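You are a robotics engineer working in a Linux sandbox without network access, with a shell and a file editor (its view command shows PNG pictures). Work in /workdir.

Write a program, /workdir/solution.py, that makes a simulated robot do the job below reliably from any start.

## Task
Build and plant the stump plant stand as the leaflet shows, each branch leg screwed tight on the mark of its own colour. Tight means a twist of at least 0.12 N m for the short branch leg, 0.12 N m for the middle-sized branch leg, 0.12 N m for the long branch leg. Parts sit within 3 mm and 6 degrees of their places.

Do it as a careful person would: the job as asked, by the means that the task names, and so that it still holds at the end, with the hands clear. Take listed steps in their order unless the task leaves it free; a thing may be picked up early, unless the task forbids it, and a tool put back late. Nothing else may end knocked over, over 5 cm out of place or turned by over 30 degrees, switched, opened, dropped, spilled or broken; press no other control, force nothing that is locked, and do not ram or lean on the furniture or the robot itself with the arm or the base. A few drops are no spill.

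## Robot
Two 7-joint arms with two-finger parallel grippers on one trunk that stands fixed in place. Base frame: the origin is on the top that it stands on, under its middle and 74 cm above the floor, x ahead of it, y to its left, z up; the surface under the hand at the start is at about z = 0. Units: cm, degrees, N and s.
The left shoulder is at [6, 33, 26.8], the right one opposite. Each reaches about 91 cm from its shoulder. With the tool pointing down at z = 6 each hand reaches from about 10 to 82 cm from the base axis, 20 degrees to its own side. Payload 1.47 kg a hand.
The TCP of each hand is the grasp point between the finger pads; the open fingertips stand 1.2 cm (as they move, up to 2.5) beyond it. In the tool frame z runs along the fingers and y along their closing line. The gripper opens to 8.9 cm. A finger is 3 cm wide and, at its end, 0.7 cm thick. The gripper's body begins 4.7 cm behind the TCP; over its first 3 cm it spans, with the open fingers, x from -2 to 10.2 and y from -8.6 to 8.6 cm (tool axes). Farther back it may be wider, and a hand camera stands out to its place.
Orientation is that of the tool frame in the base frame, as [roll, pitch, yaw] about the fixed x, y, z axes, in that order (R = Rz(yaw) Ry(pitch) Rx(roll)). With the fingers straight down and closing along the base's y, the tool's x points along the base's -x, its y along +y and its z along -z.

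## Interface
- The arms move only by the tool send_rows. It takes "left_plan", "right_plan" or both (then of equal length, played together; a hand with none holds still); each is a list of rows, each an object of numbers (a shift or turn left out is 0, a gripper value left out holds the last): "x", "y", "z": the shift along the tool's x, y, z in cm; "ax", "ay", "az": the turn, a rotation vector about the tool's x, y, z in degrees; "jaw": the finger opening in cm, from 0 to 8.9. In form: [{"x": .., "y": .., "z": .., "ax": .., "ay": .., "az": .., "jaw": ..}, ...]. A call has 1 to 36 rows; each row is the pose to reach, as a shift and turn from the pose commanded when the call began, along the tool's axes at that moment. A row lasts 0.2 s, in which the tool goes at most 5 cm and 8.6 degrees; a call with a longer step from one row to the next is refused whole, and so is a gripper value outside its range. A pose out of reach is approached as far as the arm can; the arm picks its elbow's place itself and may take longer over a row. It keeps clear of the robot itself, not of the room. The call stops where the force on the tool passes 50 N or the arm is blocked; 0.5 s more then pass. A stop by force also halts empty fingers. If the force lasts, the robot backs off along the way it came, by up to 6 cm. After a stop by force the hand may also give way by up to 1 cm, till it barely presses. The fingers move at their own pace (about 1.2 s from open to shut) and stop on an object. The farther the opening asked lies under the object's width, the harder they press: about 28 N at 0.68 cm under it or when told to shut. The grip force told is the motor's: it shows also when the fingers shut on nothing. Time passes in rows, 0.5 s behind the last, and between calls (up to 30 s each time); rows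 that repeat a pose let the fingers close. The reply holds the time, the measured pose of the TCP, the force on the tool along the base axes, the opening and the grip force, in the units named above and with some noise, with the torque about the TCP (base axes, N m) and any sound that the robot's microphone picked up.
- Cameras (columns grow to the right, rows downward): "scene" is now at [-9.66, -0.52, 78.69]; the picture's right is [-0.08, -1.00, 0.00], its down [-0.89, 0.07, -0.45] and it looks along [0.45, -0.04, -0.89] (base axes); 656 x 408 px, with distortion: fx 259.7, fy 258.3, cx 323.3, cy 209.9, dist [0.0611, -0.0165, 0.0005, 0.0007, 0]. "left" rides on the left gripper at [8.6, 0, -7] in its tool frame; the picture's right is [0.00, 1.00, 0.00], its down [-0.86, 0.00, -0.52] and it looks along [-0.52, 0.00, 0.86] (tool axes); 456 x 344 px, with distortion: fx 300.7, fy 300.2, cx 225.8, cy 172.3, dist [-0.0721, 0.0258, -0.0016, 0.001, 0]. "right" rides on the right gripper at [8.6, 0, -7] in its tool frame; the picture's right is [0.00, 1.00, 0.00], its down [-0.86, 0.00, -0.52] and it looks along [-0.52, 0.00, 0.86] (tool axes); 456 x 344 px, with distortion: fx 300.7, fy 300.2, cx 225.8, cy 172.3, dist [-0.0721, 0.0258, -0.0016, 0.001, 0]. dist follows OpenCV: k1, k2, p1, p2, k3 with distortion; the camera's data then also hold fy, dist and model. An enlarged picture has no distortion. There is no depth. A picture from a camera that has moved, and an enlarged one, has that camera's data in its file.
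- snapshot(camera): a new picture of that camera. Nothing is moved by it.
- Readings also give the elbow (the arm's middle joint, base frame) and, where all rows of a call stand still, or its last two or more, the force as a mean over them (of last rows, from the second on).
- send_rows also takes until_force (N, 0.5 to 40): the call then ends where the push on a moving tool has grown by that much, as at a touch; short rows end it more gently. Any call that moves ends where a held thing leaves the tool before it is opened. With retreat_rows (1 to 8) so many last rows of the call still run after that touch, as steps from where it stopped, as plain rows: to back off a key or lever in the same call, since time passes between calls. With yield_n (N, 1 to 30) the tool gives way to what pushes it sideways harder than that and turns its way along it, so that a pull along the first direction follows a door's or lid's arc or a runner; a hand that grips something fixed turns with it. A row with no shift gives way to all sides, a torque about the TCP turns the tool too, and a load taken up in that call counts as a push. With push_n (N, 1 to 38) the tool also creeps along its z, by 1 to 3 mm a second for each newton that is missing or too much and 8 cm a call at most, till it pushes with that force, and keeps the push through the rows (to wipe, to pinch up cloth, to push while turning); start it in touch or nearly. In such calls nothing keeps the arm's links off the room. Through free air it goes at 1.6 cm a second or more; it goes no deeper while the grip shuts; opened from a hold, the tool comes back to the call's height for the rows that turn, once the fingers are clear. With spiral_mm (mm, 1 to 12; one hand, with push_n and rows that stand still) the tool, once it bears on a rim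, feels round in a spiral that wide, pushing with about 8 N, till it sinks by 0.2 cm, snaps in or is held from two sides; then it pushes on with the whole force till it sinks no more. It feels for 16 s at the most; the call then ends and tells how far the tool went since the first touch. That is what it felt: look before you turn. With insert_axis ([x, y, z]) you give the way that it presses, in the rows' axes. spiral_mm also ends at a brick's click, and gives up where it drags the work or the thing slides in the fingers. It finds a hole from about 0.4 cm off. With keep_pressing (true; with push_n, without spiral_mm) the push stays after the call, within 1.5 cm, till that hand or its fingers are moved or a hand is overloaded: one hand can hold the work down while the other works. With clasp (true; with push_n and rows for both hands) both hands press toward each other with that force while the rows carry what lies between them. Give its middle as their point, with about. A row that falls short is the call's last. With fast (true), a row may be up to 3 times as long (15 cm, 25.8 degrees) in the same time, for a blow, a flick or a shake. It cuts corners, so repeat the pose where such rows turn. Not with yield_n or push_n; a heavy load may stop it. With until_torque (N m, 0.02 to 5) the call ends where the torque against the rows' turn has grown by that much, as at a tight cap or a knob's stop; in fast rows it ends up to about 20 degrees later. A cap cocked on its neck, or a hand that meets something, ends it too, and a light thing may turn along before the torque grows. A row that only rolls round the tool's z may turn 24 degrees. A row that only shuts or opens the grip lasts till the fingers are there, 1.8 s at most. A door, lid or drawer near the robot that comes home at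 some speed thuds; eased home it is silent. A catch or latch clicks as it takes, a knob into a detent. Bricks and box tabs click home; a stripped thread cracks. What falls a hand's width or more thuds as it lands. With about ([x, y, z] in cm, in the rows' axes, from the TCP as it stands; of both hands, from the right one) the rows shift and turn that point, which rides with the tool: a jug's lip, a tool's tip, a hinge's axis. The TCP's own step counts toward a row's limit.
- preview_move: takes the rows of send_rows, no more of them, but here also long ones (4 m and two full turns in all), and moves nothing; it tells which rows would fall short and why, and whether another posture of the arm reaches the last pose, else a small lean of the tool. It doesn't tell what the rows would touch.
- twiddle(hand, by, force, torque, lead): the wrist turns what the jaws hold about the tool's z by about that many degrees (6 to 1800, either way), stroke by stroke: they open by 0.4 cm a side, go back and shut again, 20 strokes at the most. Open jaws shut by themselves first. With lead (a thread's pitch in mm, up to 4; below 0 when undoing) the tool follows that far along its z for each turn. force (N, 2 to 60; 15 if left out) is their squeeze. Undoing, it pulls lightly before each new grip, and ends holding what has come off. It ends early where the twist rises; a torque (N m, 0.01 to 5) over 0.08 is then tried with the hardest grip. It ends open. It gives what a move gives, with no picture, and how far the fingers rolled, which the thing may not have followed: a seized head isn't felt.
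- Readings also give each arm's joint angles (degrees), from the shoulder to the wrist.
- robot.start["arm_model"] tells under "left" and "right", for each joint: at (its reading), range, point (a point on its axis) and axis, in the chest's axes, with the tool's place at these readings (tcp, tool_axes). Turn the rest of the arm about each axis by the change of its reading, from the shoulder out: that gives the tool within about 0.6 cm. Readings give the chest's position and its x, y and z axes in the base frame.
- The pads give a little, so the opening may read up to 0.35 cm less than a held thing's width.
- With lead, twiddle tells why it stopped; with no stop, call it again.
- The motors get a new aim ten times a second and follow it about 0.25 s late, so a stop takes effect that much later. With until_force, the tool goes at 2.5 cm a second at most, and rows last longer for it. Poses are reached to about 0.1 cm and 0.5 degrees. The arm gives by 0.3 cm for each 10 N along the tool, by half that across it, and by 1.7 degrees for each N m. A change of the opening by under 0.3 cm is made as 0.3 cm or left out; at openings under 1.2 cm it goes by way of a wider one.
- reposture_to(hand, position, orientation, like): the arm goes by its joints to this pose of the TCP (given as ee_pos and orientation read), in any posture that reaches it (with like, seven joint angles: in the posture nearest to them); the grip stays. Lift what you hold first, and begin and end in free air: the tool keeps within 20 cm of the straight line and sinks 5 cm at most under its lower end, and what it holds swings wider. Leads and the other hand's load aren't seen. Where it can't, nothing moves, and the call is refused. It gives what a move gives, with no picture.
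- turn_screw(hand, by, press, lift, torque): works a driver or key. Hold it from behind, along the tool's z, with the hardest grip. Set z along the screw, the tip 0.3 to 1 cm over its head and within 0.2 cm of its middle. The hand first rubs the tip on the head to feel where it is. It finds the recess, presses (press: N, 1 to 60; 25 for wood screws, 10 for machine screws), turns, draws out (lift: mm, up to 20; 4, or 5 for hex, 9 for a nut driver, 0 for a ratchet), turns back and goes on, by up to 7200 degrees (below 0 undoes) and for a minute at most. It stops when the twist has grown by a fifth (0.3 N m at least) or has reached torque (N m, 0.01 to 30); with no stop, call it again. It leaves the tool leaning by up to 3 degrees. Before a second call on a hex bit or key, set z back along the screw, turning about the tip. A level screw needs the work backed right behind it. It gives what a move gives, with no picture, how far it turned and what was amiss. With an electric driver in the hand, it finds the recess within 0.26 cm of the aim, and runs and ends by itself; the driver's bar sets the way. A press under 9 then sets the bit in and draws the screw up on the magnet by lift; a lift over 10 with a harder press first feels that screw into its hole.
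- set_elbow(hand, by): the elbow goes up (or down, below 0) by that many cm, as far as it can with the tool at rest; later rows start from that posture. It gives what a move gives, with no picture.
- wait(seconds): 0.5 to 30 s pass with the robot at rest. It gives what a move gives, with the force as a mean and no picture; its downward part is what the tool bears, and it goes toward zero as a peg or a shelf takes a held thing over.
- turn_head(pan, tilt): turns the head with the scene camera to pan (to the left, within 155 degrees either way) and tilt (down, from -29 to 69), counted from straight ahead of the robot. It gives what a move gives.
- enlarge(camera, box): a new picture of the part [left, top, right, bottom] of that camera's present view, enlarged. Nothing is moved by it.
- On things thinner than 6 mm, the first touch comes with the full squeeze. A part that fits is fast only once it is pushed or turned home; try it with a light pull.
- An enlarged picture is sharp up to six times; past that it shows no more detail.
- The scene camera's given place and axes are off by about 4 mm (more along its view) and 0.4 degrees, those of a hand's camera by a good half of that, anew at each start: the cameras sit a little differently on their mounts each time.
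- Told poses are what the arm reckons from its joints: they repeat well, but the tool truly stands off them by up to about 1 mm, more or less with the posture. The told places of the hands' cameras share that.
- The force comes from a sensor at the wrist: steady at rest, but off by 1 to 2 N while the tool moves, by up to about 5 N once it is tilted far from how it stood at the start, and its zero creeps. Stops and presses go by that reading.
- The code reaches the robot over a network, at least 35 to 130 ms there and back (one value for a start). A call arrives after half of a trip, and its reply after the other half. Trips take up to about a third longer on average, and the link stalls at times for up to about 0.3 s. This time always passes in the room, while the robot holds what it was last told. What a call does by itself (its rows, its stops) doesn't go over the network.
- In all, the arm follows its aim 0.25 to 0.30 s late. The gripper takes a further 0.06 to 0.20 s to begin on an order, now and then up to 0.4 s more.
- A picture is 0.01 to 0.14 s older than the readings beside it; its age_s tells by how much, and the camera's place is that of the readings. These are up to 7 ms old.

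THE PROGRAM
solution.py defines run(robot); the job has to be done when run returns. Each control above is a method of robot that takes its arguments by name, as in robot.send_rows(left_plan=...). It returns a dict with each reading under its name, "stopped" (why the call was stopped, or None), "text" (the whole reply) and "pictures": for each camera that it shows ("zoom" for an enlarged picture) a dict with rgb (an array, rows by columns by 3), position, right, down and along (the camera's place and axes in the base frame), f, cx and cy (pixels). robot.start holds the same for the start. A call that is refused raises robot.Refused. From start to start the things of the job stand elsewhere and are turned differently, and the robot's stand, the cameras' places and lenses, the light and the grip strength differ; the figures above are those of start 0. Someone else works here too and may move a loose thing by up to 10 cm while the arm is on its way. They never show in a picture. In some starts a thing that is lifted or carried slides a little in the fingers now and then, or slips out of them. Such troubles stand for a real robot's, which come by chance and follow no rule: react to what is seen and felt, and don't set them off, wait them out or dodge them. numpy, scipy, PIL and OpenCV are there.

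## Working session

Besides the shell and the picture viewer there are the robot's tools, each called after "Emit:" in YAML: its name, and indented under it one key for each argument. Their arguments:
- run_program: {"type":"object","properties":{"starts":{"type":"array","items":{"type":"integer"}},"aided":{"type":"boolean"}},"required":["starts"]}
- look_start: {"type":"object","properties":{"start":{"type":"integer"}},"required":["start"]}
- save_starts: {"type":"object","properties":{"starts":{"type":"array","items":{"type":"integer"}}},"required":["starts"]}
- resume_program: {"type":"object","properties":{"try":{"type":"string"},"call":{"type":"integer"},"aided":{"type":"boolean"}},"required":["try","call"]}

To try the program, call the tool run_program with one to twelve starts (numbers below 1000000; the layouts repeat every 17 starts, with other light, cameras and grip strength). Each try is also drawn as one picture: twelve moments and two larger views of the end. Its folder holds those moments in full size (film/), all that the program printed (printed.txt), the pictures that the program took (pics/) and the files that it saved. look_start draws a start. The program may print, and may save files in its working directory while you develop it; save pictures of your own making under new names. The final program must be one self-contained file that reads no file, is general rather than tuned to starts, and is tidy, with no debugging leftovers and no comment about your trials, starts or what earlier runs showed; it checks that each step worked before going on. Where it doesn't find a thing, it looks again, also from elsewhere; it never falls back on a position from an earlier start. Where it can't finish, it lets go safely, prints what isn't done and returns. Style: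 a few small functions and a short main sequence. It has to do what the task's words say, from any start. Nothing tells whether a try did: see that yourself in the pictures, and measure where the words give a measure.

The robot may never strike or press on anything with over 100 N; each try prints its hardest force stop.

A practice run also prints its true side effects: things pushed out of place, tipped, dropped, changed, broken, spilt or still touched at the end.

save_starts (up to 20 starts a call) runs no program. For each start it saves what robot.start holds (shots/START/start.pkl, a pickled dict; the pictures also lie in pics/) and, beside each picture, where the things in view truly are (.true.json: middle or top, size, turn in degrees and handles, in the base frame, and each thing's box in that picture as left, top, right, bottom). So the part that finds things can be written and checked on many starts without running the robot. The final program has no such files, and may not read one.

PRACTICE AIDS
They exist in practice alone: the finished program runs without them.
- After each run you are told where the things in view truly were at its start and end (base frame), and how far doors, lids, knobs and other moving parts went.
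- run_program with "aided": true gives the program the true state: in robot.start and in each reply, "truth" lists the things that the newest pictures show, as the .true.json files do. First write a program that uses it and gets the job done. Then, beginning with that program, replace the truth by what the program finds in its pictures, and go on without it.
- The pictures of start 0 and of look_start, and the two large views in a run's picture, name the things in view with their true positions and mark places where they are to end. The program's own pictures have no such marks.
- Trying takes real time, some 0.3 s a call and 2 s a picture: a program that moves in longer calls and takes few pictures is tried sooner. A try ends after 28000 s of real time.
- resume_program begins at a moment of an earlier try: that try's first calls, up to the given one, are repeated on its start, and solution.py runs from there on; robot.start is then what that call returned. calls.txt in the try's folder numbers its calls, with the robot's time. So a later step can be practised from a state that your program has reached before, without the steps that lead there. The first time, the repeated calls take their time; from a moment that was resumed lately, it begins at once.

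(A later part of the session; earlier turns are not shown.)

```bash
cd /workdir; cat src/e_scene.py src/f_robot.py
```

```text
# ---------------------------------------------------------------- what is where

# The kinds that a patch of each colour may belong to, and about how wide that patch is.
PATCHES = [
    ('wood', 3, ['stump', 'strip', 'slice']), ('red', 2, ['orange pot']), ('blue', 2, ['blue pot']),
    ('yellow', 2, ['yellow pot']), ('purple', 1.4, ['rosette']), ('green', 1.4, ['barrel cactus']),
    ('teal', 1.4, ['column cactus']), ('bark', 1.2, ['long leg', 'middle leg', 'short leg']), ('grey', 2.4, ['saucer'])]
STOCK = {kind: 3 if kind in ('slice', 'saucer') else 1 for _, _, kinds in PATCHES for kind in kinds}
# The leans at which a kind may rest, and the yaws that look different while it stands.
LEANS = {'slice': [0, 90], 'saucer': [0, 180], 'rosette': [0, 85], 'barrel cactus': [0, 85], 'column cactus': [0, 80, 99],
         'orange pot': [0, 180, 76], 'blue pot': [0, 180, 76], 'yellow pot': [0, 180, 76],
         'long leg': [0, 90], 'middle leg': [0, 90], 'short leg': [0, 90]}
YAWS = {'stump': range(0, 360, 15), 'strip': range(0, 180, 15), 'slice': range(0, 180, 20)}
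LIKELY, CERTAIN = 0.3, 0.5


def aslant(thing):
    """Whether a thing's axis is off the vertical."""
    return 8 < lean(thing.pose) < 172


def resting(thing, spot, leaning, yaw):
    """The thing with its middle over a spot and its lowest point at that spot's height."""
    thing = thing.at(spin(yaw) @ frame(turn=(leaning, 0, 0)))
    return thing.at(frame(spot - (*thing.middle()[:2], thing.points()[:, 2].min())) @ thing.pose)


def best_match(things, picture, reach):
    score, pose = max((match(thing, picture, reach) for thing in things), key=lambda found: found[0])
    return score, things[0].at(pose)


def track(thing, picture, reach, others=()):
    """The thing where it shows near its pose, with a trust that colours and edges both have to earn."""
    _, thing = best_match([thing], picture, reach)
    angles = (-14, -7, 0, 7, 14) if aslant(thing) or thing.kind in YAWS else (0,)
    score, thing = best_match([thing.turned((0, 0, angle)) for angle in angles], picture, 0.6)
    found = fit(thing, others, [picture], (0.3, 0.3, 0, 0, 0, 4 * (len(angles) > 1)))
    thing.pose, thing.trust, thing.error = found.pose, score * found.share, picture.error(thing.middle())
    return thing


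def propped(thing, picture, others):
    """The thing in the pose that shows best if it may lean any way."""
    found = []
    for angle in range(0, 360, 60):
        guess = track(thing.turned(placed(spin(angle), (20, 0, 0))), picture, 1)
        for reach in (0.7, 0.35):
            guess.pose = fit(guess, others, [picture], (0.5, 0.5, 0.7, 8, 8, 8), reach=reach).pose
        found.append(track(guess, picture, 0.2, others))
    return max(found, key=lambda thing: thing.trust + min(thing.points()[:, 2].min() + 0.4, 0))


def hole_shade(thing, picture):
    """How bright the darkest spot in the middle of a slice's upper face is against the wood round it."""
    face = placed(thing.pose, (0, 0, 1 + np.sign(thing.pose[2, 2])))
    pixel, scale = picture.project(face), picture.scale(face)
    shade = cv2.GaussianBlur(picture.rgb.mean(2), (0, 0), 0.2 * scale)
    grid = np.mgrid[-1:1.1:0.2, -1:1.1:0.2].reshape(2, -1).T * scale
    return picture.read(shade, pixel + 0.5 * grid).min() / (np.median(picture.read(shade, pixel + 1.3 * grid)) + 1)


def patches(picture, colour, width, region):
    """Yields the middles of a colour's patches in a region, which the caller may shrink meanwhile."""
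    width = int(width * picture.scale(picture.at_height(picture.size / 2, 0))) + 1
    for _ in range(16):
        heat = cv2.blur(cv2.blur(picture.odds[colour] * picture.open * region, (width, width)), (width, width))
        _, peak, _, pixel = cv2.minMaxLoc(heat)
        if peak < 0.35:
            return
        yield np.array(pixel)
        cv2.circle(region, pixel, width, 0, -1)


def table_outline(pictures):
    """The pose of the table top's middle and its half sizes."""
    points = []
    for picture in pictures:
        green = cv2.blur(picture.odds['table'] * picture.open, (5, 5)) > 0.5
        _, labels, stats, _ = cv2.connectedComponentsWithStats(cv2.morphologyEx(
            green.astype(np.uint8), cv2.MORPH_OPEN, np.ones((7, 7))))
        points.append(picture.at_height(np.argwhere(labels == 1 + stats[1:, 4].argmax())[:, ::-1], 0))
    centre, size, yaw = cv2.minAreaRect(np.vstack(points)[:, :2].astype(np.float32))
    return frame((*centre, 0), (0, 0, yaw)), np.array(size) / 2


def find_leaflet(picture, region):
    """The leaflet, placed so that its front covers the most paper and the least else."""
    paper = cv2.morphologyEx(picture.odds['grey'], cv2.MORPH_CLOSE, np.ones((9, 9)))
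    worth = (paper - 0.5) * picture.open
    pixel = np.array(cv2.minMaxLoc(cv2.blur(worth * region, (45, 45)))[3])
    spot, front = picture.at_height(pixel, 13), Thing('leaflet', np.eye(4)).lofts()[0][[0, -1], 4::8]
    front = front.reshape(-1, 3)

    def loss(place):
        return -(worth * picture.area(placed(frame((*place[:2], 0), (0, 0, place[2])), front))).sum()

    away = heading(spot - picture.pose[:3, 3]) - 90
    starts = [np.r_[placed(spin(yaw), (0, 2, 0))[:2] + spot[:2], yaw] for yaw in away + np.arange(-90, 91, 45)]
    best = min((minimize(loss, start, method='Nelder-Mead',
                         options={'initial_simplex': start + np.diag([6, 6, 15, 0])[:, :3], 'xatol': 0.3, 'fatol': 20})
                for start in starts), key=lambda result: result.fun)
    leaflet = Thing('leaflet', frame((*best.x[:2], 0), (0, 0, best.x[2])))
    return leaflet.at(fit(leaflet, [], [picture], (1, 1, 0, 0, 0, 3), reach=1.5).pose)


class Scene:
    """The table, the furniture, the loose things and the stand, as last seen."""

    def __init__(self):
        self.furniture, self.loose = [Thing('post', np.eye(4))], []
        self.table, self.half = frame((28, 0, 0)), np.array([18, 25])
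        self.stump, self.mounted, self.tight = None, {}, set()
        self.unseen, self.focus, self.lost = np.zeros((0, 3)), None, set()

    def furnish(self, pictures):
        """Find the table and the leaflet, and keep the room beyond the table's end and back out of bounds."""
        table, half = table_outline(pictures)
        self.table, self.half = table, half
        leaflet = find_leaflet(pictures[-1], pictures[-1].area(self.corners(6)))
        quarters = round(heading((inv(table) @ leaflet.pose)[:, 0]) / 90)
        self.table, self.half = table @ spin(90 * quarters), np.roll(half, quarters)
        self.furniture += [leaflet, Thing('wall', self.table @ frame((-self.half[0], 0, 0))),
                           Thing('bench', self.table @ frame((0, self.half[1], 0)))]

    def corners(self, height, inset=0):
        return placed(self.table, np.array(list(itertools.product((-1, 1), (-1, 1), (0, 1)))) * (*self.half - inset, height))

    def inland(self, points):
        """How far points are from the table's edge."""
        return (self.half - np.abs(placed(inv(self.table), points)[..., :2])).min(-1)

    def built(self):
        """The stump and the parts on it, each with its pose in the base frame."""
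        return [self.stump, *(part.at(self.stump.pose @ part.pose) for part in self.mounted.values())] if self.stump else []

    def stand(self, but=None):
        """The stump and the parts on it as one thing."""
        stand = self.stump.at(self.stump.pose)
        for place in self.mounted.keys() - {but}:
            stand.join(self.mounted[place].at(stand.pose @ self.mounted[place].pose))
        return stand

    def things(self, but=None):
        return [thing for thing in self.loose if thing is not but] + self.built()

    def missing(self, kind):
        return sum(thing.kind == kind for thing in self.things()) < STOCK[kind]

    def spots(self, step, inset):
        """A grid of spots on the table."""
        spots = placed(self.table, np.mgrid[-100:100:step, -100:100:step, :1].reshape(3, -1).T)
        return spots[self.inland(spots) > inset]

    def lose(self, thing):
        """Note that a thing is no longer where it was, and that the table round there wants another look."""
        spots = self.spots(3, 2)
        self.loose = [other for other in self.loose if other is not thing]
        self.focus = thing.middle() * (1, 1, 0)
        self.unseen = np.vstack([self.unseen, spots[norm(spots - self.focus, axis=1) < 14]])
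        self.lost.add(thing.kind)

    def table_colour(self, picture):
        """The middle colour of the table where it should be bare, or None if too little of it shows."""
        pixels = np.mgrid[4:picture.size[0]:8, 4:picture.size[1]:8].reshape(2, -1).T
        bare = picture.open.copy()
        for thing in self.things():
            bare[picture.area(thing.points()) > 0] = False
        pixels = pixels[picture.read(bare, pixels) & (self.inland(picture.at_height(pixels, 0)) > 1)]
        return np.median(picture.rgb[pixels[:, 1], pixels[:, 0]], 0) if len(pixels) > 100 else None

    def review(self, picture):
        """Follow the known loose things that a picture shows, and forget those in whose place it shows bare table."""
        for thing in list(self.loose):
            part = picture.near(thing, 0)
            if part.read(part.open, part.project(thing.points())).mean() > 0.7:
                seen = track(thing, picture, 1.5)
                if seen.trust > max(LIKELY, min(thing.trust, CERTAIN) - 0.1):
                    thing.follow(seen)
                elif part.odds['table'][draw([thing], part)[0] > 0].mean() > 0.55 or thing.trust < CERTAIN:
                    self.lose(thing)

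    def tick_off(self, picture):
        """Strike the spots of the table that a picture shows in full from those still to be looked at."""
        shown = cv2.erode(picture.open.astype(np.uint8), np.ones((25, 25)), borderValue=0)
        for part in self.built():
            shown[picture.area(part.points()) > 0] = 0
        self.unseen = self.unseen[(picture.read(shown, picture.project(self.unseen)) == 0)
                                  | (picture.scale(self.unseen) < 5)]

    def floors(self, picture, pixel, above):
        """The heights of what could bear a thing whose middle shows at a pixel and is so far above its lowest point."""
        heights = [0]
        for base in self.things():
            floor = base.pose[2, 3] + base.floor
            spot = placed(inv(base.pose), [(*picture.at_height(pixel, floor + above)[:2], floor)])
            if lean(base.pose) < 8 and base.floor < 6 and base.solids[0].distance(spot)[0] < 0.01:
                heights.append(floor)
        return heights

    def credit(self, thing):
        """The trust in a thing, less for an unusual pose and for one inside something else."""
        unusual = 0.04 * (lean(thing.pose) > 8 and 'leg' not in thing.kind) + 0.04 * (thing.points()[:, 2].min() > 0.5)
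        foot = np.array([[[*thing.middle()[:2], thing.points()[:, 2].min() + 0.5, 0]]])
        solid = [other for other in self.things() if other.kind in YAWS and other.kind != thing.kind]
        return thing.trust - unusual - 0.15 * (gaps(foot, solid)[0] < -0.3)

    def recognise(self, kind, picture, pixel):
        """The resting thing of a kind that best explains a patch of the picture."""
        model, found = Thing(kind, np.eye(4)), []
        for leaning in LEANS.get(kind, [0]):
            above = resting(model, np.zeros(3), leaning, 0).middle()[2]
            for floor in self.floors(picture, pixel, above) if kind in LEANS else [0]:
                spot = picture.at_height(pixel, floor + above) - (0, 0, above)
                yaws = range(0, 360, 20) if leaning % 180 else YAWS.get(kind, [0])
                score, thing = best_match([resting(model, spot, leaning, yaw) for yaw in yaws], picture,
                                          0.7 * model.radius())
                found.append(track(thing, picture, 1) if score > LIKELY / 2 else thing)
        return max(found, key=self.credit)

    def scrutinise(self, thing, picture):
        """How a thing that is not among the known ones really lies, from a close picture of where it should be."""
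        others = [other for other in self.things() if apart(other.pose, thing.pose) < 18]
        guesses = thing, self.recognise(thing.kind, picture, picture.project(thing.middle()))
        seen = max((track(guess, picture, 1.5, others) for guess in guesses), key=self.credit)
        if thing.kind in self.lost and gaps(seen.shell()[None], others + self.furniture)[0] < 0.6:
            leaning = propped(seen, picture, others)
            seen = leaning if leaning.trust > seen.trust + 0.06 else seen
        if thing.kind == 'slice' and (hole_shade(seen, picture) < 0.6) == (lean(seen.pose) < 90):
            seen.pose = seen.turned(180 * seen.pose[:3, 0]).pose
        return seen

    def discover(self, picture):
        """Take in the things that a picture shows and that are not known yet."""
        for colour, width, kinds in PATCHES:
            region = picture.area(self.corners(0, 2.5) if colour == 'bark' else self.corners(5, 2))
            wanted = any(kind in self.lost and self.missing(kind) for kind in kinds)
            for thing in self.things():
                explain(region, picture, thing, colour, wanted)
            for pixel in patches(picture, colour, width, region):
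                thing = max((self.recognise(kind, picture, pixel) for kind in kinds), key=self.credit)
                if self.admit(thing):
                    explain(region, picture, thing, colour, wanted)

    def admit(self, thing):
        """Add a thing if it is trusted enough, which takes more when its kind is complete."""
        rivals = [other.trust for other in self.loose if other.kind == thing.kind]
        enough = LIKELY if self.missing(thing.kind) else min([0.57, *rivals]) + 0.05
        taken = any(norm(thing.middle() - other.middle()) < 1.2 for other in self.things())
        if thing.trust < enough or taken or self.inland(thing.middle()) < 1 or thing.kind == 'stump' and self.stump:
            return False
        if thing.kind == 'stump':
            self.stump = thing
        else:
            self.loose.append(thing)
        return True


def explain(region, picture, thing, colour, sparingly):
    """Take what a thing covers out of a region: only what has the colour, or all but wood on which things may lie."""
    if placed(inv(picture.pose), thing.middle())[2] > 3:
        bands, colours = draw([thing], picture)
        covered = (colours == colour) if sparingly else (colours != 'wood') | (colour == 'wood') | (thing.kind == 'slice')
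        rim = int(0.8 * picture.scale(thing.middle())) | 1
        region[cv2.dilate((covered[bands] & (bands > 0)).astype(np.uint8), np.ones((rim, rim))) > 0] = 0


# ---------------------------------------------------------------- the robot

ROW = ('x', 'y', 'z', 'ax', 'ay', 'az')
FIXED_BALLS, HAND_BALLS = 7, len(ARM_BALLS)
Plan = namedtuple('Plan', 'cost hand joints poses width')


class Cell:
    """The robot in its scene, and its cameras."""

    def __init__(self, robot):
        self.robot, self.readings, self.scene = robot, dict(robot.start), Scene()
        self.hands = [Hand(self, side) for side in ('left', 'right')]
        self.table_colours = {}

    def call(self, control, **arguments):
        reply = getattr(self.robot, control)(**arguments)
        self.readings.update(reply)
        return reply

    def shoot(self, camera, box=(0, 0, 1, 1)):
        """An undistorted picture of a part of the camera's view, given in fractions of its sides."""
        height, width, _ = self.robot.start['pictures'][camera]['rgb'].shape
        box = np.multiply(box, (width, height, width, height))
        return self.call('enlarge', camera=camera, box=box.tolist())['pictures']['zoom']

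    def develop(self, camera, data, mount=np.eye(4)):
        """The picture with the robot and the furniture left out and its colours sorted."""
        picture, clusters = Picture(data, mount), [skin(pair, 0.8) for pair in POLE_BALLS.reshape(-1, 2, 4)]
        for hand in self.hands:
            clusters += hand.clusters(hand.side == camera)
        for thing in self.scene.furniture[:2]:
            for points in thing.lofts():
                clusters += [np.roll(points[row:row + 2], -side, 1)[:, :3].reshape(-1, 3)
                             for row in range(len(points) - 1) for side in range(0, SIDES, 2)]
        picture.hide(clusters)
        colour = self.scene.table_colour(picture)
        if colour is not None:
            self.table_colours[camera] = colour
        picture.sort_colours(self.table_colours.get(camera, np.median(picture.rgb, (0, 1))))
        return picture

    def overview(self, pan):
        self.call('turn_head', pan=pan, tilt=63)
        return self.develop('scene', self.shoot('scene'))

    def close_overview(self):
        """The head's view, with the parts of it that hold the table enlarged."""
        whole = self.shoot('scene')
        picture = Picture(whole)
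        spots = picture.project(self.scene.unseen) / picture.size
        boxes = [np.array([x, y, x + 0.35, y + 0.35]) for x in (0, 0.325, 0.65) for y in (0, 0.325, 0.65)]
        tiles = [self.shoot('scene', box) for box in boxes if ((spots > box[:2]) & (spots < box[2:])).all(1).sum() > 8]
        return self.develop('scene', stitch(whole, tiles, 3))


class Hand:
    """One arm: its readings, its moves, and the plans that keep it clear of everything."""

    def __init__(self, cell, side):
        self.cell, self.scene, self.side, self.arm = cell, cell.scene, side, Arm(cell.robot.start, side)
        self.camera = inv(self.pose) @ Picture(cell.robot.start['pictures'][side]).pose
        self.mount, self.calibrated, self.parked = np.eye(4), False, False
        self.held, self.held_width = None, 0

    def reading(self, name):
        return np.array(self.cell.readings[f'{self.side}_{name}'], float)

    @property
    def pose(self):
        turn = Rotation.from_euler('xyz', self.reading('orientation'), degrees=True)
        return frame(self.reading('ee_pos'), turn.as_rotvec(degrees=True))

    @property
    def joints(self):
        return self.reading('joint angles')

    @property
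    def width(self):
        return float(self.reading('grip_width'))

    @property
    def other(self):
        return next(hand for hand in self.cell.hands if hand is not self)

    def load(self):
        """The held thing with its pose in the base frame."""
        return self.held.at(self.pose @ self.held.pose)

    def balls(self):
        return self.arm.balls(self.joints[None], self.width)[0]

    def clusters(self, own_camera):
        """Clusters of points whose hulls cover the arm in a picture."""
        balls = self.balls()
        if not own_camera:
            return [skin(pair, 0.8) for pair in np.stack([balls[:-1], balls[1:]], 1)]
        fingers = carried(self.pose[None], finger_balls(self.width)).reshape(2, -1, 4)
        return ([skin(balls[k:k + 2], 0.5) for k in range(HAND_BALLS - 6)]
                + [skin(part, 0.1) for finger in fingers for part in (finger[:13], finger[10:15], finger[14:])])

    def look(self):
        return self.cell.develop(self.side, self.cell.shoot(self.side), self.mount)

    def act(self, control, **arguments):
        """Make one call that moves the arm; tells whether it ended at a touch or twist that was asked for."""
        self.parked = False
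        stop = self.cell.call(control, **arguments)['stopped'] or ''
        if self.held and ('left the tool' in stop or self.width < self.held_width - 1):
            thing, self.held = self.load(), None
            self.scene.lose(thing)
            raise Setback(f'the {thing.kind} slipped out of the fingers')
        if stop and 'asked' not in stop:
            raise Setback(stop)
        return bool(stop)

    def send(self, rows, **options):
        return self.act('send_rows', **{self.side + '_plan': rows}, **options)

    def move(self, goal, step=4, jaw=None, **options):
        """Go straight to a pose; tells whether a touch ended the move."""
        shift = twist(inv(self.pose) @ goal)
        count = int(max(norm(shift[:3]) / step, norm(shift[3:]) / 8)) + 1
        rows = [dict(zip(ROW, (shift * k / count).tolist()), **({} if jaw is None else {'jaw': jaw}))
                for k in range(1, count + 1)]
        return self.send(rows[:36], **options) or count > 36 and self.move(goal, step, jaw, **options)

    def centre(self, goal):
        """Go to a pose and take out what the joints' friction leaves over."""
        for _ in range(3):
            self.move(goal, 2)
            if apart(self.pose, goal) < 0.04:
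                return

    def grip(self, width):
        self.send([{'jaw': width}])

    def let_go(self):
        self.held = None
        self.grip(min(self.width + PLAY, OPEN))

    def clearance(self, joints, width, things, working=False, alone=True):
        """The least gap to anything for each posture.

        While working, fingers and load may come down to the table; if alone, the other arm counts as parked.
        """
        balls = self.arm.balls(joints, width)
        balls[:, :HAND_BALLS, 3] += 0.8
        lowest = (balls[..., 2] - balls[..., 3])[:, FIXED_BALLS:HAND_BALLS + len(BODY_BALLS) if working else None].min(1)
        own = ball_gaps(balls[:, HAND_BALLS - 6:], balls[:, :FIXED_BALLS + 5])
        balls = balls[:, FIXED_BALLS:]
        if self.held and not working:
            load = carried(self.arm.poses(joints), self.held.shell())
            balls, lowest = np.concatenate([balls, load], 1), np.minimum(lowest, load[..., 2].min(1))
        beside = self.other.arm.balls(np.array([[*PARKED, 0]]), OPEN)[0, :2 * FIXED_BALLS] if alone else self.other.balls()
        others = ball_gaps(balls, np.vstack([beside, POLE_BALLS]))
        return np.min([lowest, own, others, gaps(balls, things + self.scene.furniture)], 0)

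    def plan(self, approaches, costs, width, things, least=0.15):
        """The cheapest of several approaches, each a row of poses from a free hover down to the work, or None."""
        approaches, costs = np.tile(approaches, (4, 1, 1, 1)), np.tile(np.broadcast_to(costs, len(approaches)), 4)
        work = approaches[:len(costs) // 4, -1]
        present = np.tile(self.joints, (len(work), 1))
        joints = np.vstack([self.arm.guesses(work, posture) for posture in POSTURES] + [present])
        alive, gap = np.arange(len(costs)), np.full(len(costs), 4.0)
        for stage in reversed(range(approaches.shape[1])):
            joints, reached = self.arm.postures(approaches[alive, stage], joints)
            alive, joints = alive[reached], joints[reached]
            if len(alive):
                found = self.clearance(joints, width, things, working=stage > 0) - 0.6 * (stage == 0)
                gap[alive] = np.minimum(gap[alive], found)
                alive, joints = alive[found > least], joints[found > least]
            if not len(alive):
                return None
        strain = (1 - np.minimum(joints - self.arm.low, self.arm.high - joints) / 15).clip(0).sum(1)
        costs = (costs[alive] + 2 / (0.3 + gap[alive].clip(0)) + strain + np.abs(joints[:, [2, 4]]).sum(1) / 100
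                 + np.abs(joints - self.joints) @ (1, 1, 1, 1, 1, 1, 0.5) / 400)
        best = costs.argmin()
        return Plan(costs[best], self, joints[best], approaches[alive[best]], width)

    def detours(self, joints):
        """Postures higher up from which the arm swings more freely."""
        raised, reached = self.arm.postures(np.array([lifted(self.arm.poses(joints[None])[0], by) for by in (9, 20)]),
                                            [joints] * 2)
        upright = [np.r_[joints[0] + joints[2], -12, 0, elbow, 0, elbow - 10, joints[6]] for elbow in (100, 50)]
        return [[]] + [[via] for via in [*raised[reached], *upright]] + [[via, upright[1]] for via in raised[reached]]

    def route(self, goal):
        """A short chain of postures to a goal that stays well clear, and over the table with a load; else the clearest."""
        clearance = functools.partial(self.clearance, width=self.width, things=self.scene.things(), alone=self.other.parked)
        ends = clearance(np.array([self.joints, goal])).min() - 0.1

        @functools.cache
        def gap(start, end):
            path = np.linspace(start, end, int(np.abs(np.subtract(end, start)) @ (4, 4, 3, 3, 2, 2, 1) / 16) + 3)
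            offshore = self.held and self.scene.inland(self.arm.poses(path)[:, :3, 3]).min() < 0
            return min(clearance(path).min(), 0.5 if offshore else 1.5, ends)

        def least_gap(chain):
            return min(gap(tuple(start), tuple(end)) for start, end in zip(chain, chain[1:]))

        vias = np.random.default_rng(0).normal((self.joints + goal) / 2, (25, 20, 25, 25, 40, 30, 70), (60, 7))
        chains = [np.array([self.joints, *out, *back[::-1], goal])
                  for out in self.detours(self.joints) for back in self.detours(goal)]
        chains.sort(key=lambda chain: np.abs(np.diff(chain[:, :6], axis=0)).sum() + 30 * len(chain))
        chains += [np.array([self.joints, via, goal]) for via in vias.clip(self.arm.low, self.arm.high)]
        best = next((chain for chain in chains if least_gap(chain) >= min(1.5, ends)), None)
        best = max(chains, key=least_gap) if best is None else best
        if least_gap(best) < min(0.2, ends):
            raise Setback(f'the {self.side} arm has no clear way')
        return best

    def swing(self, start, end):
        """Go from one posture to the next by the joints, or along the same path in rows if that is refused."""
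        pose = self.arm.poses(end[None])[0]
        angles = Rotation.from_matrix(pose[:3, :3]).as_euler('xyz', degrees=True)
        try:
            self.act('reposture_to', hand=self.side, position=pose[:3, 3].tolist(), orientation=angles.tolist(),
                     like=end.tolist())
        except self.cell.robot.Refused:
            for pose in self.arm.poses(np.linspace(start, end, 4)[1:]):
                self.move(pose)

    def follow(self, goal):
        chain = self.route(np.array(goal, float))
        for start, end in zip(chain, chain[1:]):
            stages = np.linspace(start, end, int(np.abs(end - start)[:6].max() / 60) + 2)
            for stage, onward in zip(stages, stages[1:]):
                self.swing(stage, onward)

    def park(self):
        if not self.parked:
            self.follow(np.r_[PARKED, self.joints[6]])
            self.parked = True

    def travel(self, plan):
        self.other.park()
        self.follow(plan.joints)
        if norm(twist(inv(self.pose) @ plan.poses[0]) / (1, 1, 1, 4, 4, 4)) > 0.6:
            self.move(plan.poses[0])

    def plan_view(self, target, distance, yaws, tilts):
        """A plan that puts a point in the middle of the hand's picture with nothing in between."""
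        aim = frame(-placed(self.camera, (0, 0, distance)))
        poses = np.array([hand_pose(target, yaw, tilt) @ aim for yaw in yaws for tilt in tilts])
        sight = carried(poses @ self.camera, np.linspace((0, 0, 5, 1), (0, 0, distance - 3, 1), 12))
        posts = np.vstack([hand.balls()[:FIXED_BALLS] for hand in self.cell.hands] + [POLE_BALLS])
        free = np.minimum(gaps(sight, self.scene.furniture), ball_gaps(sight, posts)).clip(None, 4)
        costs = np.where(free > 0, 4 - free, 50) + 2 * (gaps(sight[:, :-1], self.scene.things()) < 0)
        return self.plan(poses[:, None], costs, self.width, self.scene.things(), least=1.5)
```

```bash
cd /workdir; cat src/c_vision.py src/d_arm.py; cut -c1-160 src/c_colours.py
```

```text
# ---------------------------------------------------------------- pictures

class Picture:
    """An undistorted picture with its camera's pose and, for each pixel, the odds of each colour."""

    def __init__(self, data, mount=np.eye(4)):
        self.rgb = cv2.GaussianBlur(data['rgb'].astype(np.float32), (0, 0), 0.7)
        self.size = np.array(self.rgb.shape[1::-1])
        axes = Rotation.from_matrix(np.c_[data['right'], data['down'], data['along']])
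        self.pose = frame(data['position'], axes.as_rotvec(degrees=True)) @ mount
        self.focus, self.centre = data['f'], np.array([data['cx'], data['cy']])
        self.depth = np.full(self.rgb.shape[:2], np.inf, np.float32)
        self.open = np.isinf(self.depth)
        self.odds = None

    def project(self, points):
        local = placed(inv(self.pose), points)
        return self.focus * local[..., :2] / local[..., 2:].clip(1) + self.centre

    def scale(self, points):
        """Pixels to the cm at these points."""
        return self.focus / placed(inv(self.pose), points)[..., 2].clip(1)

    def error(self, point):
        """How far off a place that is measured in this picture may be."""
        return norm(point - self.pose[:3, 3]) / 70

    def at_height(self, pixels, z):
        slope = (pixels - self.centre) / self.focus
        rays = np.concatenate([slope, np.ones_like(slope[..., :1])], -1) @ self.pose[:3, :3].T
        return self.pose[:3, 3] + rays * (z - self.pose[2, 3]) / rays[..., 2:].clip(None, -0.05)

    def read(self, layer, pixels):
        """The values of a layer at these pixels, 0 outside the picture."""
        x, y = np.moveaxis(np.rint(pixels).astype(int), -1, 0)
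        inside = (x >= 0) & (y >= 0) & (x < self.size[0]) & (y < self.size[1])
        return layer[y.clip(0, self.size[1] - 1), x.clip(0, self.size[0] - 1)] * inside

    def hull(self, points):
        return cv2.convexHull(self.project(points).clip(-9000, 9000).astype(np.int32))

    def area(self, points):
        """The mask of what the hull of these points covers."""
        return cv2.fillConvexPoly(np.zeros(self.open.shape, np.uint8), self.hull(points), 1)

    def hide(self, clusters):
        """Leave out what the hulls of these clusters of points cover, and note how far away they are."""
        depths = [placed(inv(self.pose), points)[:, 2].min() for points in clusters]
        for k in np.argsort(depths)[::-1]:
            if depths[k] > 1:
                cv2.fillConvexPoly(self.depth, self.hull(clusters[k]), depths[k])
        self.open = np.isinf(self.depth)

    def near(self, thing, margin):
        """The part of the picture that shows a thing and a margin round it, open but for what stands in front."""
        pixels, scale = self.project(thing.points()), self.scale(thing.middle())
        low = np.clip(pixels.min(0) - margin * scale - 8, 0, self.size - 2).astype(int)
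        high = np.clip(pixels.max(0) + margin * scale + 8, low + 2, self.size).astype(int)
        box, part = np.s_[low[1]:high[1], low[0]:high[0]], copy.copy(self)
        part.rgb, part.depth, part.size, part.centre = self.rgb[box], self.depth[box], high - low, self.centre - low
        part.open = part.depth > self.focus / scale
        part.odds = {colour: layer[box] for colour, layer in self.odds.items()}
        return part

    def sort_colours(self, table_colour):
        tone = tones(self.rgb, table_colour).reshape(-1, 3)
        odds = dict.fromkeys([colour for colour, _, _ in COLOURS], 0)
        for colour, mean, spread in COLOURS:
            whiten = np.zeros((3, 3), np.float32)
            whiten[np.tril_indices(3)] = spread
            off = (tone - np.float32(mean)) @ whiten
            odds[colour] += np.prod(whiten.diagonal()) * (1 + np.einsum('ij,ij->i', off, off) / 9) ** -6
        total = sum(odds.values()) + 1
        self.odds = {colour: (odds[colour] / total).reshape(self.open.shape) for colour in odds}


def stitch(whole, tiles, zoom):
    """A finer picture from a whole view and enlarged parts of it, each brought to the whole view's exposure."""
    rgb = cv2.resize(whole['rgb'], None, fx=zoom, fy=zoom)
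    focus, centre = whole['f'] * zoom, (np.array([whole['cx'], whole['cy']]) + 0.5) * zoom - 0.5
    for tile in tiles:
        ratio = focus / tile['f']
        warp = np.c_[np.eye(2) * ratio, centre - ratio * np.array([tile['cx'], tile['cy']])]
        fine = cv2.warpAffine(tile['rgb'], warp, rgb.shape[1::-1])
        inside = cv2.erode(fine.any(2).astype(np.uint8), np.ones((5, 5))) > 0
        rgb[inside] = (fine[inside] * (rgb[inside].mean(0) / fine[inside].mean(0))).clip(0, 255)
    return dict(whole, rgb=rgb, f=focus, cx=centre[0], cy=centre[1])


def tones(rgb, table_colour):
    """Brightness and two hues, as logarithms against the table's colour."""
    red, green, blue = np.moveaxis(np.log(rgb / np.float32(table_colour) + np.float32(0.1)), -1, 0)
    return np.stack([(red + green + blue) / 3, red - green, blue - green], -1)


def facing(points, picture):
    """Which faces of a loft are turned towards the camera."""
    onward = np.roll(points, -1, 1)
    normals = np.cross(onward[:-1] - points[1:], onward[1:] - points[:-1])
    return np.einsum('ijk,ijk->ij', normals, picture.pose[:3, 3] - points[:-1]) > 1e-9


def draw(things, picture):
    """Numbers each pixel by the band of the things that it should show; gives the bands' colours too."""
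    colours, quads, numbers, heights = ['table'], [], [], []
    for thing in things:
        for solid, points in zip(thing.solids, thing.lofts()):
            row, side = np.nonzero(facing(points, picture))
            corners = row[:, None] + [0, 0, 1, 1], (side[:, None] + [0, 1, 1, 0]) % SIDES
            quads.append(picture.project(points)[corners])
            heights.append(points[..., 2][corners].mean(1))
            numbers.append(solid.band[row] + len(colours))
            colours += solid.colours
    quads, numbers = np.rint(np.vstack(quads).clip(-9000, 9000) * 16).astype(np.int32), np.hstack(numbers).tolist()
    bands = np.zeros(picture.open.shape, np.uint16)
    for k in np.argsort(np.hstack(heights)):
        cv2.fillConvexPoly(bands, quads[k], numbers[k], shift=4)
    return bands, np.array(colours)


def spread_out(pixels, count):
    return pixels[np.random.default_rng(0).permutation(len(pixels))[:count]]


def match(thing, picture, reach):
    """Slides a thing up to reach to where the picture's colours agree best with it: its score and pose there."""
    middle, picture = thing.middle(), picture.near(thing, reach + 0.5)
    scale = picture.scale(middle)
    bands, colours = draw([thing], picture)
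    left, top, width, height = cv2.boundingRect((bands > 0).astype(np.uint8))
    if not set(colours[np.unique(bands)[1:]]) & set(picture.odds):
        return 0, thing.pose
    rim = int(0.5 * scale) + 1
    bands = np.pad(bands[top:top + height, left:left + width], rim)
    around = cv2.dilate(bands, np.ones((2 * rim + 1,) * 2)) * (bands == 0)
    steps = np.linspace(-reach, reach, 2 * int(np.clip(reach / 0.2, 4, 11)) + 1) * scale
    shifts = np.array(list(itertools.product(steps, steps)))
    agree, seen, spill, whole = 0, 0, 0, 0
    for colour in sorted(set(colours[np.unique(bands)[1:]]) & set(picture.odds)):
        inside, outside = (np.argwhere((colours == colour)[layer])[:, ::-1] + (left - rim, top - rim)
                           for layer in (bands, around))
        weight = np.sqrt(len(inside))
        spots = spread_out(inside, 60) + shifts[:, None]
        free = picture.read(picture.open, spots)
        agree = agree + weight * (picture.read(picture.odds[colour], spots) * free).mean(1)
        seen, whole = seen + weight * free.mean(1), whole + weight
        if len(outside):
            spots = spread_out(outside, 40) + shifts[:, None]
            spilt = picture.read(picture.odds[colour], spots) * picture.read(picture.open, spots)
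            spill = spill + spilt.mean(1) * len(outside) / np.count_nonzero(around)
    scores = agree / np.maximum(seen, 0.75 * whole) - 0.5 * spill
    best = np.argmax(scores - 0.01 * norm(shifts, axis=1) / scale)
    return scores[best], frame(picture.at_height(picture.project(middle) + shifts[best], middle[2]) - middle) @ thing.pose


def outline(thing, others, picture):
    """Points on the edges that a thing should show, the edges' normals in the picture, and the colours either side."""
    bands, colours = draw([thing, *others], picture)
    starts, ends, owners, first = [], [], [], 1
    for solid, points in zip(thing.solids, thing.lofts()):
        front, number = facing(points, picture), solid.band + first
        shown = np.pad(front * number[:, None], ((1, 1), (0, 0)))
        row, side = np.nonzero((shown[:-1] != shown[1:]) & (np.diff(np.r_[0, number, 0]) != 0)[:, None])
        starts.append(points[row, side])
        ends.append(points[row, (side + 1) % SIDES])
        owners.append(np.c_[shown[row, side], shown[row + 1, side]])
        row, side = np.nonzero(front != np.roll(front, 1, 1))
        starts.append(points[row, side])
        ends.append(points[row + 1, side])
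        owners.append(np.c_[number[row], number[row]])
        first += len(solid.colours)
    starts, ends, owners = np.vstack(starts), np.vstack(ends), np.vstack(owners)
    points = (starts + ends) / 2
    along = picture.project(ends) - picture.project(starts)
    length = norm(along, axis=1)
    normals = along[:, ::-1] * (1, -1) / length[:, None].clip(1e-6)
    probes = picture.project(points)[:, None] + np.array([-1.6, 1.6])[:, None] * normals[:, None]
    sides = picture.read(bands, probes)
    own = ((sides[:, :, None] == owners[:, None]) & (owners[:, None] > 0)).any((1, 2))
    keep = own & (sides[:, 0] != sides[:, 1]) & picture.read(picture.open, probes).all(1) & (length > 0.3)
    keep &= (colours[sides] != 'rough').all(1)
    return points[keep], normals[keep], colours[sides[keep]]


def edge_strengths(picture, pixels, normals, colours, offsets):
    """How much each place along each normal looks like the edge between the two colours."""
    lines = pixels[:, None] + offsets[:, None] * normals[:, None]
    strands = [(lines + side * normals[:, None, ::-1] * (1, -1)).astype(np.float32) for side in (-1.2, 0, 1.2)]

    def across(layer):
        return np.mean([cv2.remap(layer, strand, None, cv2.INTER_LINEAR, borderMode=cv2.BORDER_REPLICATE)
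                        for strand in strands], 0)

    shade = across(np.sqrt(picture.rgb))
    strength = norm(np.gradient(shade, offsets, axis=1), axis=2)
    change = np.zeros_like(strength)
    for colour in set(colours.flat) & set(picture.odds):
        odds = np.pad(across(picture.odds[colour]), ((0, 0), (4, 4)), 'edge')
        change += (odds[:, 8:] - odds[:, :-8]) * np.diff((colours == colour).astype(int))
    return strength * (0.5 + change.clip(-0.4, 1.5) * 0.7)


Fit = namedtuple('Fit', 'pose share mount')


def fit(thing, others, pictures, slack, axes=np.eye(4), reach=0.35):
    """Lays a thing's outline on the edges in the pictures.

    The slack holds how far it may be off along and about three axes through its middle and, with six more numbers,
    how far the camera may be off on its mount. The share is that of the outline which found an edge.
    """
    pivot = frame(thing.middle(), twist(axes)[3:])
    pictures = [picture.near(thing, 2 * reach) for picture in pictures]
    slack, moved = np.pad(np.array(slack, float), (0, 12 - len(slack))), np.zeros(12)

    def seeming(by, camera):
        return camera @ inv(camera @ frame(by[6:9], by[9:])) @ pivot @ frame(by[:3], by[3:6]) @ inv(pivot)

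    for span in np.array([1, 0.5]) * reach * max(picture.scale(thing.middle()) for picture in pictures):
        span, parts = np.clip(span, 3, 40), []
        offsets = np.arange(-np.ceil(span) - 2, np.ceil(span) + 2.1, 0.5)
        for picture in pictures:
            points, normals, colours = outline(thing.at(seeming(moved, picture.pose) @ thing.pose), others, picture)
            if len(points) > 11:
                pixels = picture.project(points)
                slopes = [((picture.project(placed(seeming(by, picture.pose), points)) - pixels) * normals).sum(1) * 100
                          for by in np.diag(slack) / 100]
                trust = np.where((colours == 'bark').any(1), 0.6, 1) * min(1, 100 / len(points))
                parts.append((np.transpose(slopes), trust, edge_strengths(picture, pixels, normals, colours, offsets)))
        if not parts:
            return Fit(thing.pose, 0, np.eye(4))
        step, share = snap(*map(np.concatenate, zip(*parts)), offsets, moved / slack.clip(1e-9))
        moved = moved + step * slack
    return Fit(pivot @ frame(moved[:3], moved[3:6]) @ inv(pivot) @ thing.pose, share, frame(moved[6:9], moved[9:]))


def snap(slopes, trust, strength, offsets, spent):
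    """The step that draws outline points to the strongest edges near them, first widely and then closely."""
    peaks = strength.clip(0, 1) * (strength >= np.maximum(np.roll(strength, 1, 1), np.roll(strength, -1, 1)))
    step = np.zeros_like(spent)
    for blur in np.geomspace(offsets[-1] - 2, 0.8, 8):
        votes = peaks * np.exp(-0.5 * ((offsets - (slopes @ step)[:, None]) / blur) ** 2)
        near = strength ** 2 * (np.abs(offsets - offsets[votes.argmax(1), None]) < 1.1) + 1e-9
        weighted = slopes.T * trust * votes.max(1).clip(0, 0.5)
        step = np.linalg.solve(weighted @ slopes + np.eye(len(step)), weighted @ (near @ offsets / near.sum(1)) - spent)
    return step, np.mean(votes.max(1) > 0.08)

# ---------------------------------------------------------------- the arms

# Balls (link, x, y, z, radius) that enclose the right arm when it stands straight up, from its base axis.
ARM_BALLS = np.array([
    (0, 0, 0, 0, 6.6), (0, -6.5, 0, 3.5, 3.5), (0, 0, 0, 6, 5.4), (0, 0, 0, 10.5, 5.4), (0, 0, 0, 15, 5.4),
    (1, 0, 0, 20, 5.5), (1, 0, 1, 26.8, 5.8),
    (2, 0, 8, 26.8, 5.6), (2, 0, 8, 32, 5.4), (2, 0, 6.5, 37, 5.3), (2, 0, 1, 40, 5), (2, 0, 0, 45, 5),
    (3, 1, 1, 50, 5.2), (3, 5.2, -0.5, 56.1, 5.2), (3, 5.2, 4, 55.5, 5),
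    (4, 5.2, -6, 56.1, 4.9), (4, 1.5, -6, 61, 4.7), (4, -2, -4.5, 66, 4.7), (4, -2.5, 0, 68, 4.6), (4, -2.5, 0, 73, 4.5),
    (5, -2.5, 0, 78, 4.7), (5, -2.5, 2.5, 84, 4.7), (5, -2.5, -2.5, 84, 4.7), (5, -2.5, 3, 90.3, 4.6),
    (5, -2.5, -3, 90.3, 4.6),
    (6, -6, 0, 90.3, 4.5), (6, -10.1, 0, 88.5, 4.6), (6, -10.1, 0, 94, 4.5)])
# Balls (x, y, z, radius) in the tool frame for the gripper's body and the camera.
BODY_BALLS = np.array(
    [(0.3, y, -7.3, 2.7) for y in (-2.6, 0, 2.6)] + [(0, y, z, 3.9) for y in (-1.5, 1.5) for z in (-11, -16)]
    + [(-3.8, 0, -10, 2.3), (5.5, 0, -10.8, 2.2), (9.1, -1, -8.3, 2.4), (9.1, 1, -8.3, 2.4)])
BALL = np.array([point / norm(point) for point in itertools.product((-1, -0.4, 0.4, 1), repeat=3)])
POLE_BALLS = np.linspace((0, 0, 11, 2.3), (-13, 0, 68, 2.3), 20)
# Joint angles: out of the way; elbow up; and with the forearm rolled over, which reaches nearer to the shoulder.
PARKED = (26, -12, 0, 31, 0, 5)
POSTURES = [(0, 10, 0, 130, 0, 40), (90, -32, -75, 163, 127, -38), (-90, -32, 75, 163, -127, -38)]
OPEN = 8.9


def fingertip(width):
    """How far the fingertips stand beyond the TCP."""
    return np.sqrt(30.25 - (width / 2 - 0.9) ** 2) - 3


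def finger_balls(width):
    y, z = width / 2, fingertip(width)
    one = [(x, y + 0.35, z - 0.35, 0.35) for x in (-1.25, -0.4, 0.4, 1.25)]
    one += [(x, y + 0.67, z - back, 0.67) for x in (-0.95, 0, 0.95) for back in (1.3, 2.5, 3.7)]
    one += [(0, y + 1.3, z - 5.2, 1.1), (0, y + 2.3, z - 6.5, 1.1), (0, y + 3.3, -5.9, 1.3)]
    return np.vstack([one, np.multiply(one, (1, -1, 1, 1))])


def carried(poses, balls):
    """Balls given in a frame, for each of that frame's poses."""
    centres = balls[:, :3] @ poses[:, :3, :3].transpose(0, 2, 1) + poses[:, None, :3, 3]
    return np.concatenate([centres, np.broadcast_to(balls[:, 3:], (*centres.shape[:2], 1))], 2)


def ball_gaps(balls, others):
    spans = norm(balls[:, :, None, :3] - others[..., None, :, :3], axis=3)
    return (spans - balls[:, :, None, 3] - others[..., None, :, 3]).min((1, 2))


def skin(balls, margin):
    """Points round these balls."""
    return (balls[:, None, :3] + (balls[:, None, 3:] + margin) * BALL).reshape(-1, 3)


class Arm:
    """The kinematics and the shape of one arm, for many postures at once."""

    def __init__(self, start, side):
        model = start['arm_model'][side]
        chest = np.vstack([np.c_[np.transpose(start['chest axes']), start['chest position']], (0, 0, 0, 1)])
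        tool = chest @ frame(model['tcp'], Rotation.from_matrix(np.transpose(model['tool_axes'])).as_rotvec(degrees=True))
        self.low, self.high = np.transpose(model['range']) + np.array([[4], [-4]])
        self.low[3] = 31
        self.base = placed(chest, model['point'][0]) * (1, 1, 0)
        self.mirror = 1 if side == 'right' else -1
        self.screws = np.zeros((7, 4, 4))
        for screw, axis, point in zip(self.screws, model['axis'], placed(chest, model['point'])):
            screw[:3, :3] = np.cross(np.eye(3), chest[:3, :3] @ axis / norm(axis))
            screw[:3, 3] = -screw[:3, :3] @ point
        straighten = self.links(-np.array([model['at']]))[0]
        self.screws = straighten[:7] @ self.screws @ inv(straighten[:7])
        self.tool = straighten[7] @ tool

    def links(self, joints):
        """How far each link is displaced from the straight posture."""
        angle = np.radians(joints)[..., None, None]
        turns = np.eye(4) + np.sin(angle) * self.screws + (1 - np.cos(angle)) * (self.screws @ self.screws)
        still = np.broadcast_to(np.eye(4), (len(joints), 4, 4))
        return np.stack(list(itertools.accumulate(turns.transpose(1, 0, 2, 3), np.matmul, initial=still)), 1)

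    def poses(self, joints):
        return self.links(joints)[:, 7] @ self.tool

    def guesses(self, poses, posture):
        """Joint angles like a posture's, but turned towards each of these tool poses."""
        joints = np.tile(np.r_[posture, 0.0], (len(poses), 1))
        joints[:, 0] += heading((poses[:, :3, 3] - 22 * poses[:, :3, 2] - self.base).T) * self.mirror
        joints[:, 6] = heading((inv(self.poses(joints)) @ poses)[:, :2, 0].T) * self.mirror
        return joints

    def postures(self, poses, joints):
        """The joint angles for these tool poses that lie nearest to the given ones, and whether they get there."""
        joints = np.array(joints, float)
        for _ in range(25):
            links = self.links(joints)
            tool = links[:, 7] @ self.tool
            turn = Rotation.from_matrix(poses[:, :3, :3] @ tool[:, :3, :3].transpose(0, 2, 1)).as_rotvec()
            error = np.c_[poses[:, :3, 3] - tool[:, :3, 3], 20 * turn]
            screws = links[:, :7] @ self.screws @ inv(links[:, :7])
            speeds = np.dstack([(screws @ tool[:, None, :, 3:])[..., :3, 0], 20 * screws[..., [2, 0, 1], [1, 2, 0]]])
            stiffness = (1, 1, 25, 1, 2, 1, 1) + 1e4 * ((joints == self.low) | (joints == self.high))
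            step = np.linalg.solve(speeds @ speeds.transpose(0, 2, 1) + stiffness[:, None] * np.eye(7),
                                   speeds @ error[..., None])[..., 0]
            joints += np.degrees(step / (np.abs(step).max(1, keepdims=True) / 0.4).clip(1))
            joints[:, :6] = joints[:, :6].clip(self.low[:6], self.high[:6])
            joints[:, 6] = (joints[:, 6] + 180) % 360 - 180
        return joints, (norm(error, axis=1) < 0.05) & (np.abs(joints[:, 6]) < self.high[6])

    def balls(self, joints, width):
        """Balls round the links, then the gripper's body, then the fingers."""
        links = self.links(joints)
        centres = np.c_[ARM_BALLS[:, 1:4] * (1, self.mirror, 1) + self.base, np.ones(len(ARM_BALLS))]
        arm = (links[:, ARM_BALLS[:, 0].astype(int)] @ centres[..., None])[..., 0]
        arm[..., 3] = ARM_BALLS[:, 4]
        return np.concatenate([arm, carried(links[:, 7] @ self.tool, np.vstack([BODY_BALLS, finger_balls(width)]))], 1)


# The mean tone of each colour, in one or more shades, and the factors that whiten its spread.
COLOURS = [
    ('bark', (-0.79, 0.20, -0.12), (4.6, -5.9, 16.8, -13.9, 7.5, 18.5)),
    ('bark', (-0.42, 0.27, -0.07), (4.4, 0.9, 27.5, -7.1, 11.1, 15.1)),
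    ('black', (-1.29, 0.09, -0.10), (5.3, 0.3, 20.2, -11.7, 0.8, 17.6)),
    ('blue', (-0.42, 0.09, 0.33), (2.4, 8.4, 24.6, 2.1, 15.3, 6.6)),
    ('blue', (0.02, -0.31, 0.68), (6.6, 1.2, 24.5, 1.4, 32.9, 19.2)),
    ('blue', (-0.99, -0.44, 0.48), (4.8, -7.2, 23.5, -11.0, 11.1, 28.5)),
    ('blue', (-0.39, -0.19, 0.26), (4.4, -14.1, 21.2, -13.3, 9.7, 8.2)),
    ('green', (-0.36, -0.21, -0.41), (4.8, 13.9, 20.6, -12.6, -5.3, 8.4)),
    ('grey', (-0.22, 0.10, 0.06), (4.0, 15.7, 40.1, -21.1, 8.7, 27.6)),
    ('grey', (-0.14, 0.08, 0.05), (4.2, 11.8, 25.4, -20.7, -4.2, 25.0)),
    ('grey', (0.49, 0.06, 0.12), (6.3, 8.2, 41.6, -15.3, 16.0, 33.7)),
    ('purple', (-0.27, 0.15, 0.29), (3.8, 17.7, 26.0, -3.4, -11.3, 15.4)),
    ('red', (-0.16, 0.93, 0.00), (5.7, 1.7, 8.6, -7.6, 2.2, 15.3)),
    ('red', (-0.70, 0.63, -0.17), (4.3, 6.1, 23.7, -5.8, 15.4, 15.1)),
    ('red', (-0.32, 0.45, -0.12), (5.1, -10.7, 9.8, -21.1, 2.1, 15.7)),
    ('table', (0.13, -0.03, 0.02), (5.4, 0.3, 37.1, -17.8, 7.7, 37.0)),
    ('table', (0.11, 0.04, 0.00), (5.9, 1.4, 55.4, -14.5, 4.9, 42.6)),
    ('table', (-0.40, -0.03, 0.00), (5.8, -7.4, 38.2, -10.3, 5.9, 40.6)),
    ('teal', (-0.42, -0.31, 0.02), (5.3, -2.3, 9.5, -26.7, 2.3, 19.4)),
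    ('wood', (-0.15, 0.31, -0.24), (4.4, -7.5, 32.2, 1.9, 11.3, 23.7)),
    ('wood', (0.18, 0.27, -0.21), (5.7, 18.7, 32.6, 0.9, 15.4, 15.2)),
    ('yellow', (0.16, 0.20, -0.84), (5.3, 14.9, 34.9, -1.3, 1.3, 5.8)),
    ('yellow', (-0.73, 0.31, -1.00), (4.3, 5.7, 28.9, -1.2, 3.0, 3.5)),
    ('yellow', (-0.24, 0.19, -0.49), (2.9, -9.9, 23.1, -3.7, 5.9, 4.4)),
]
```

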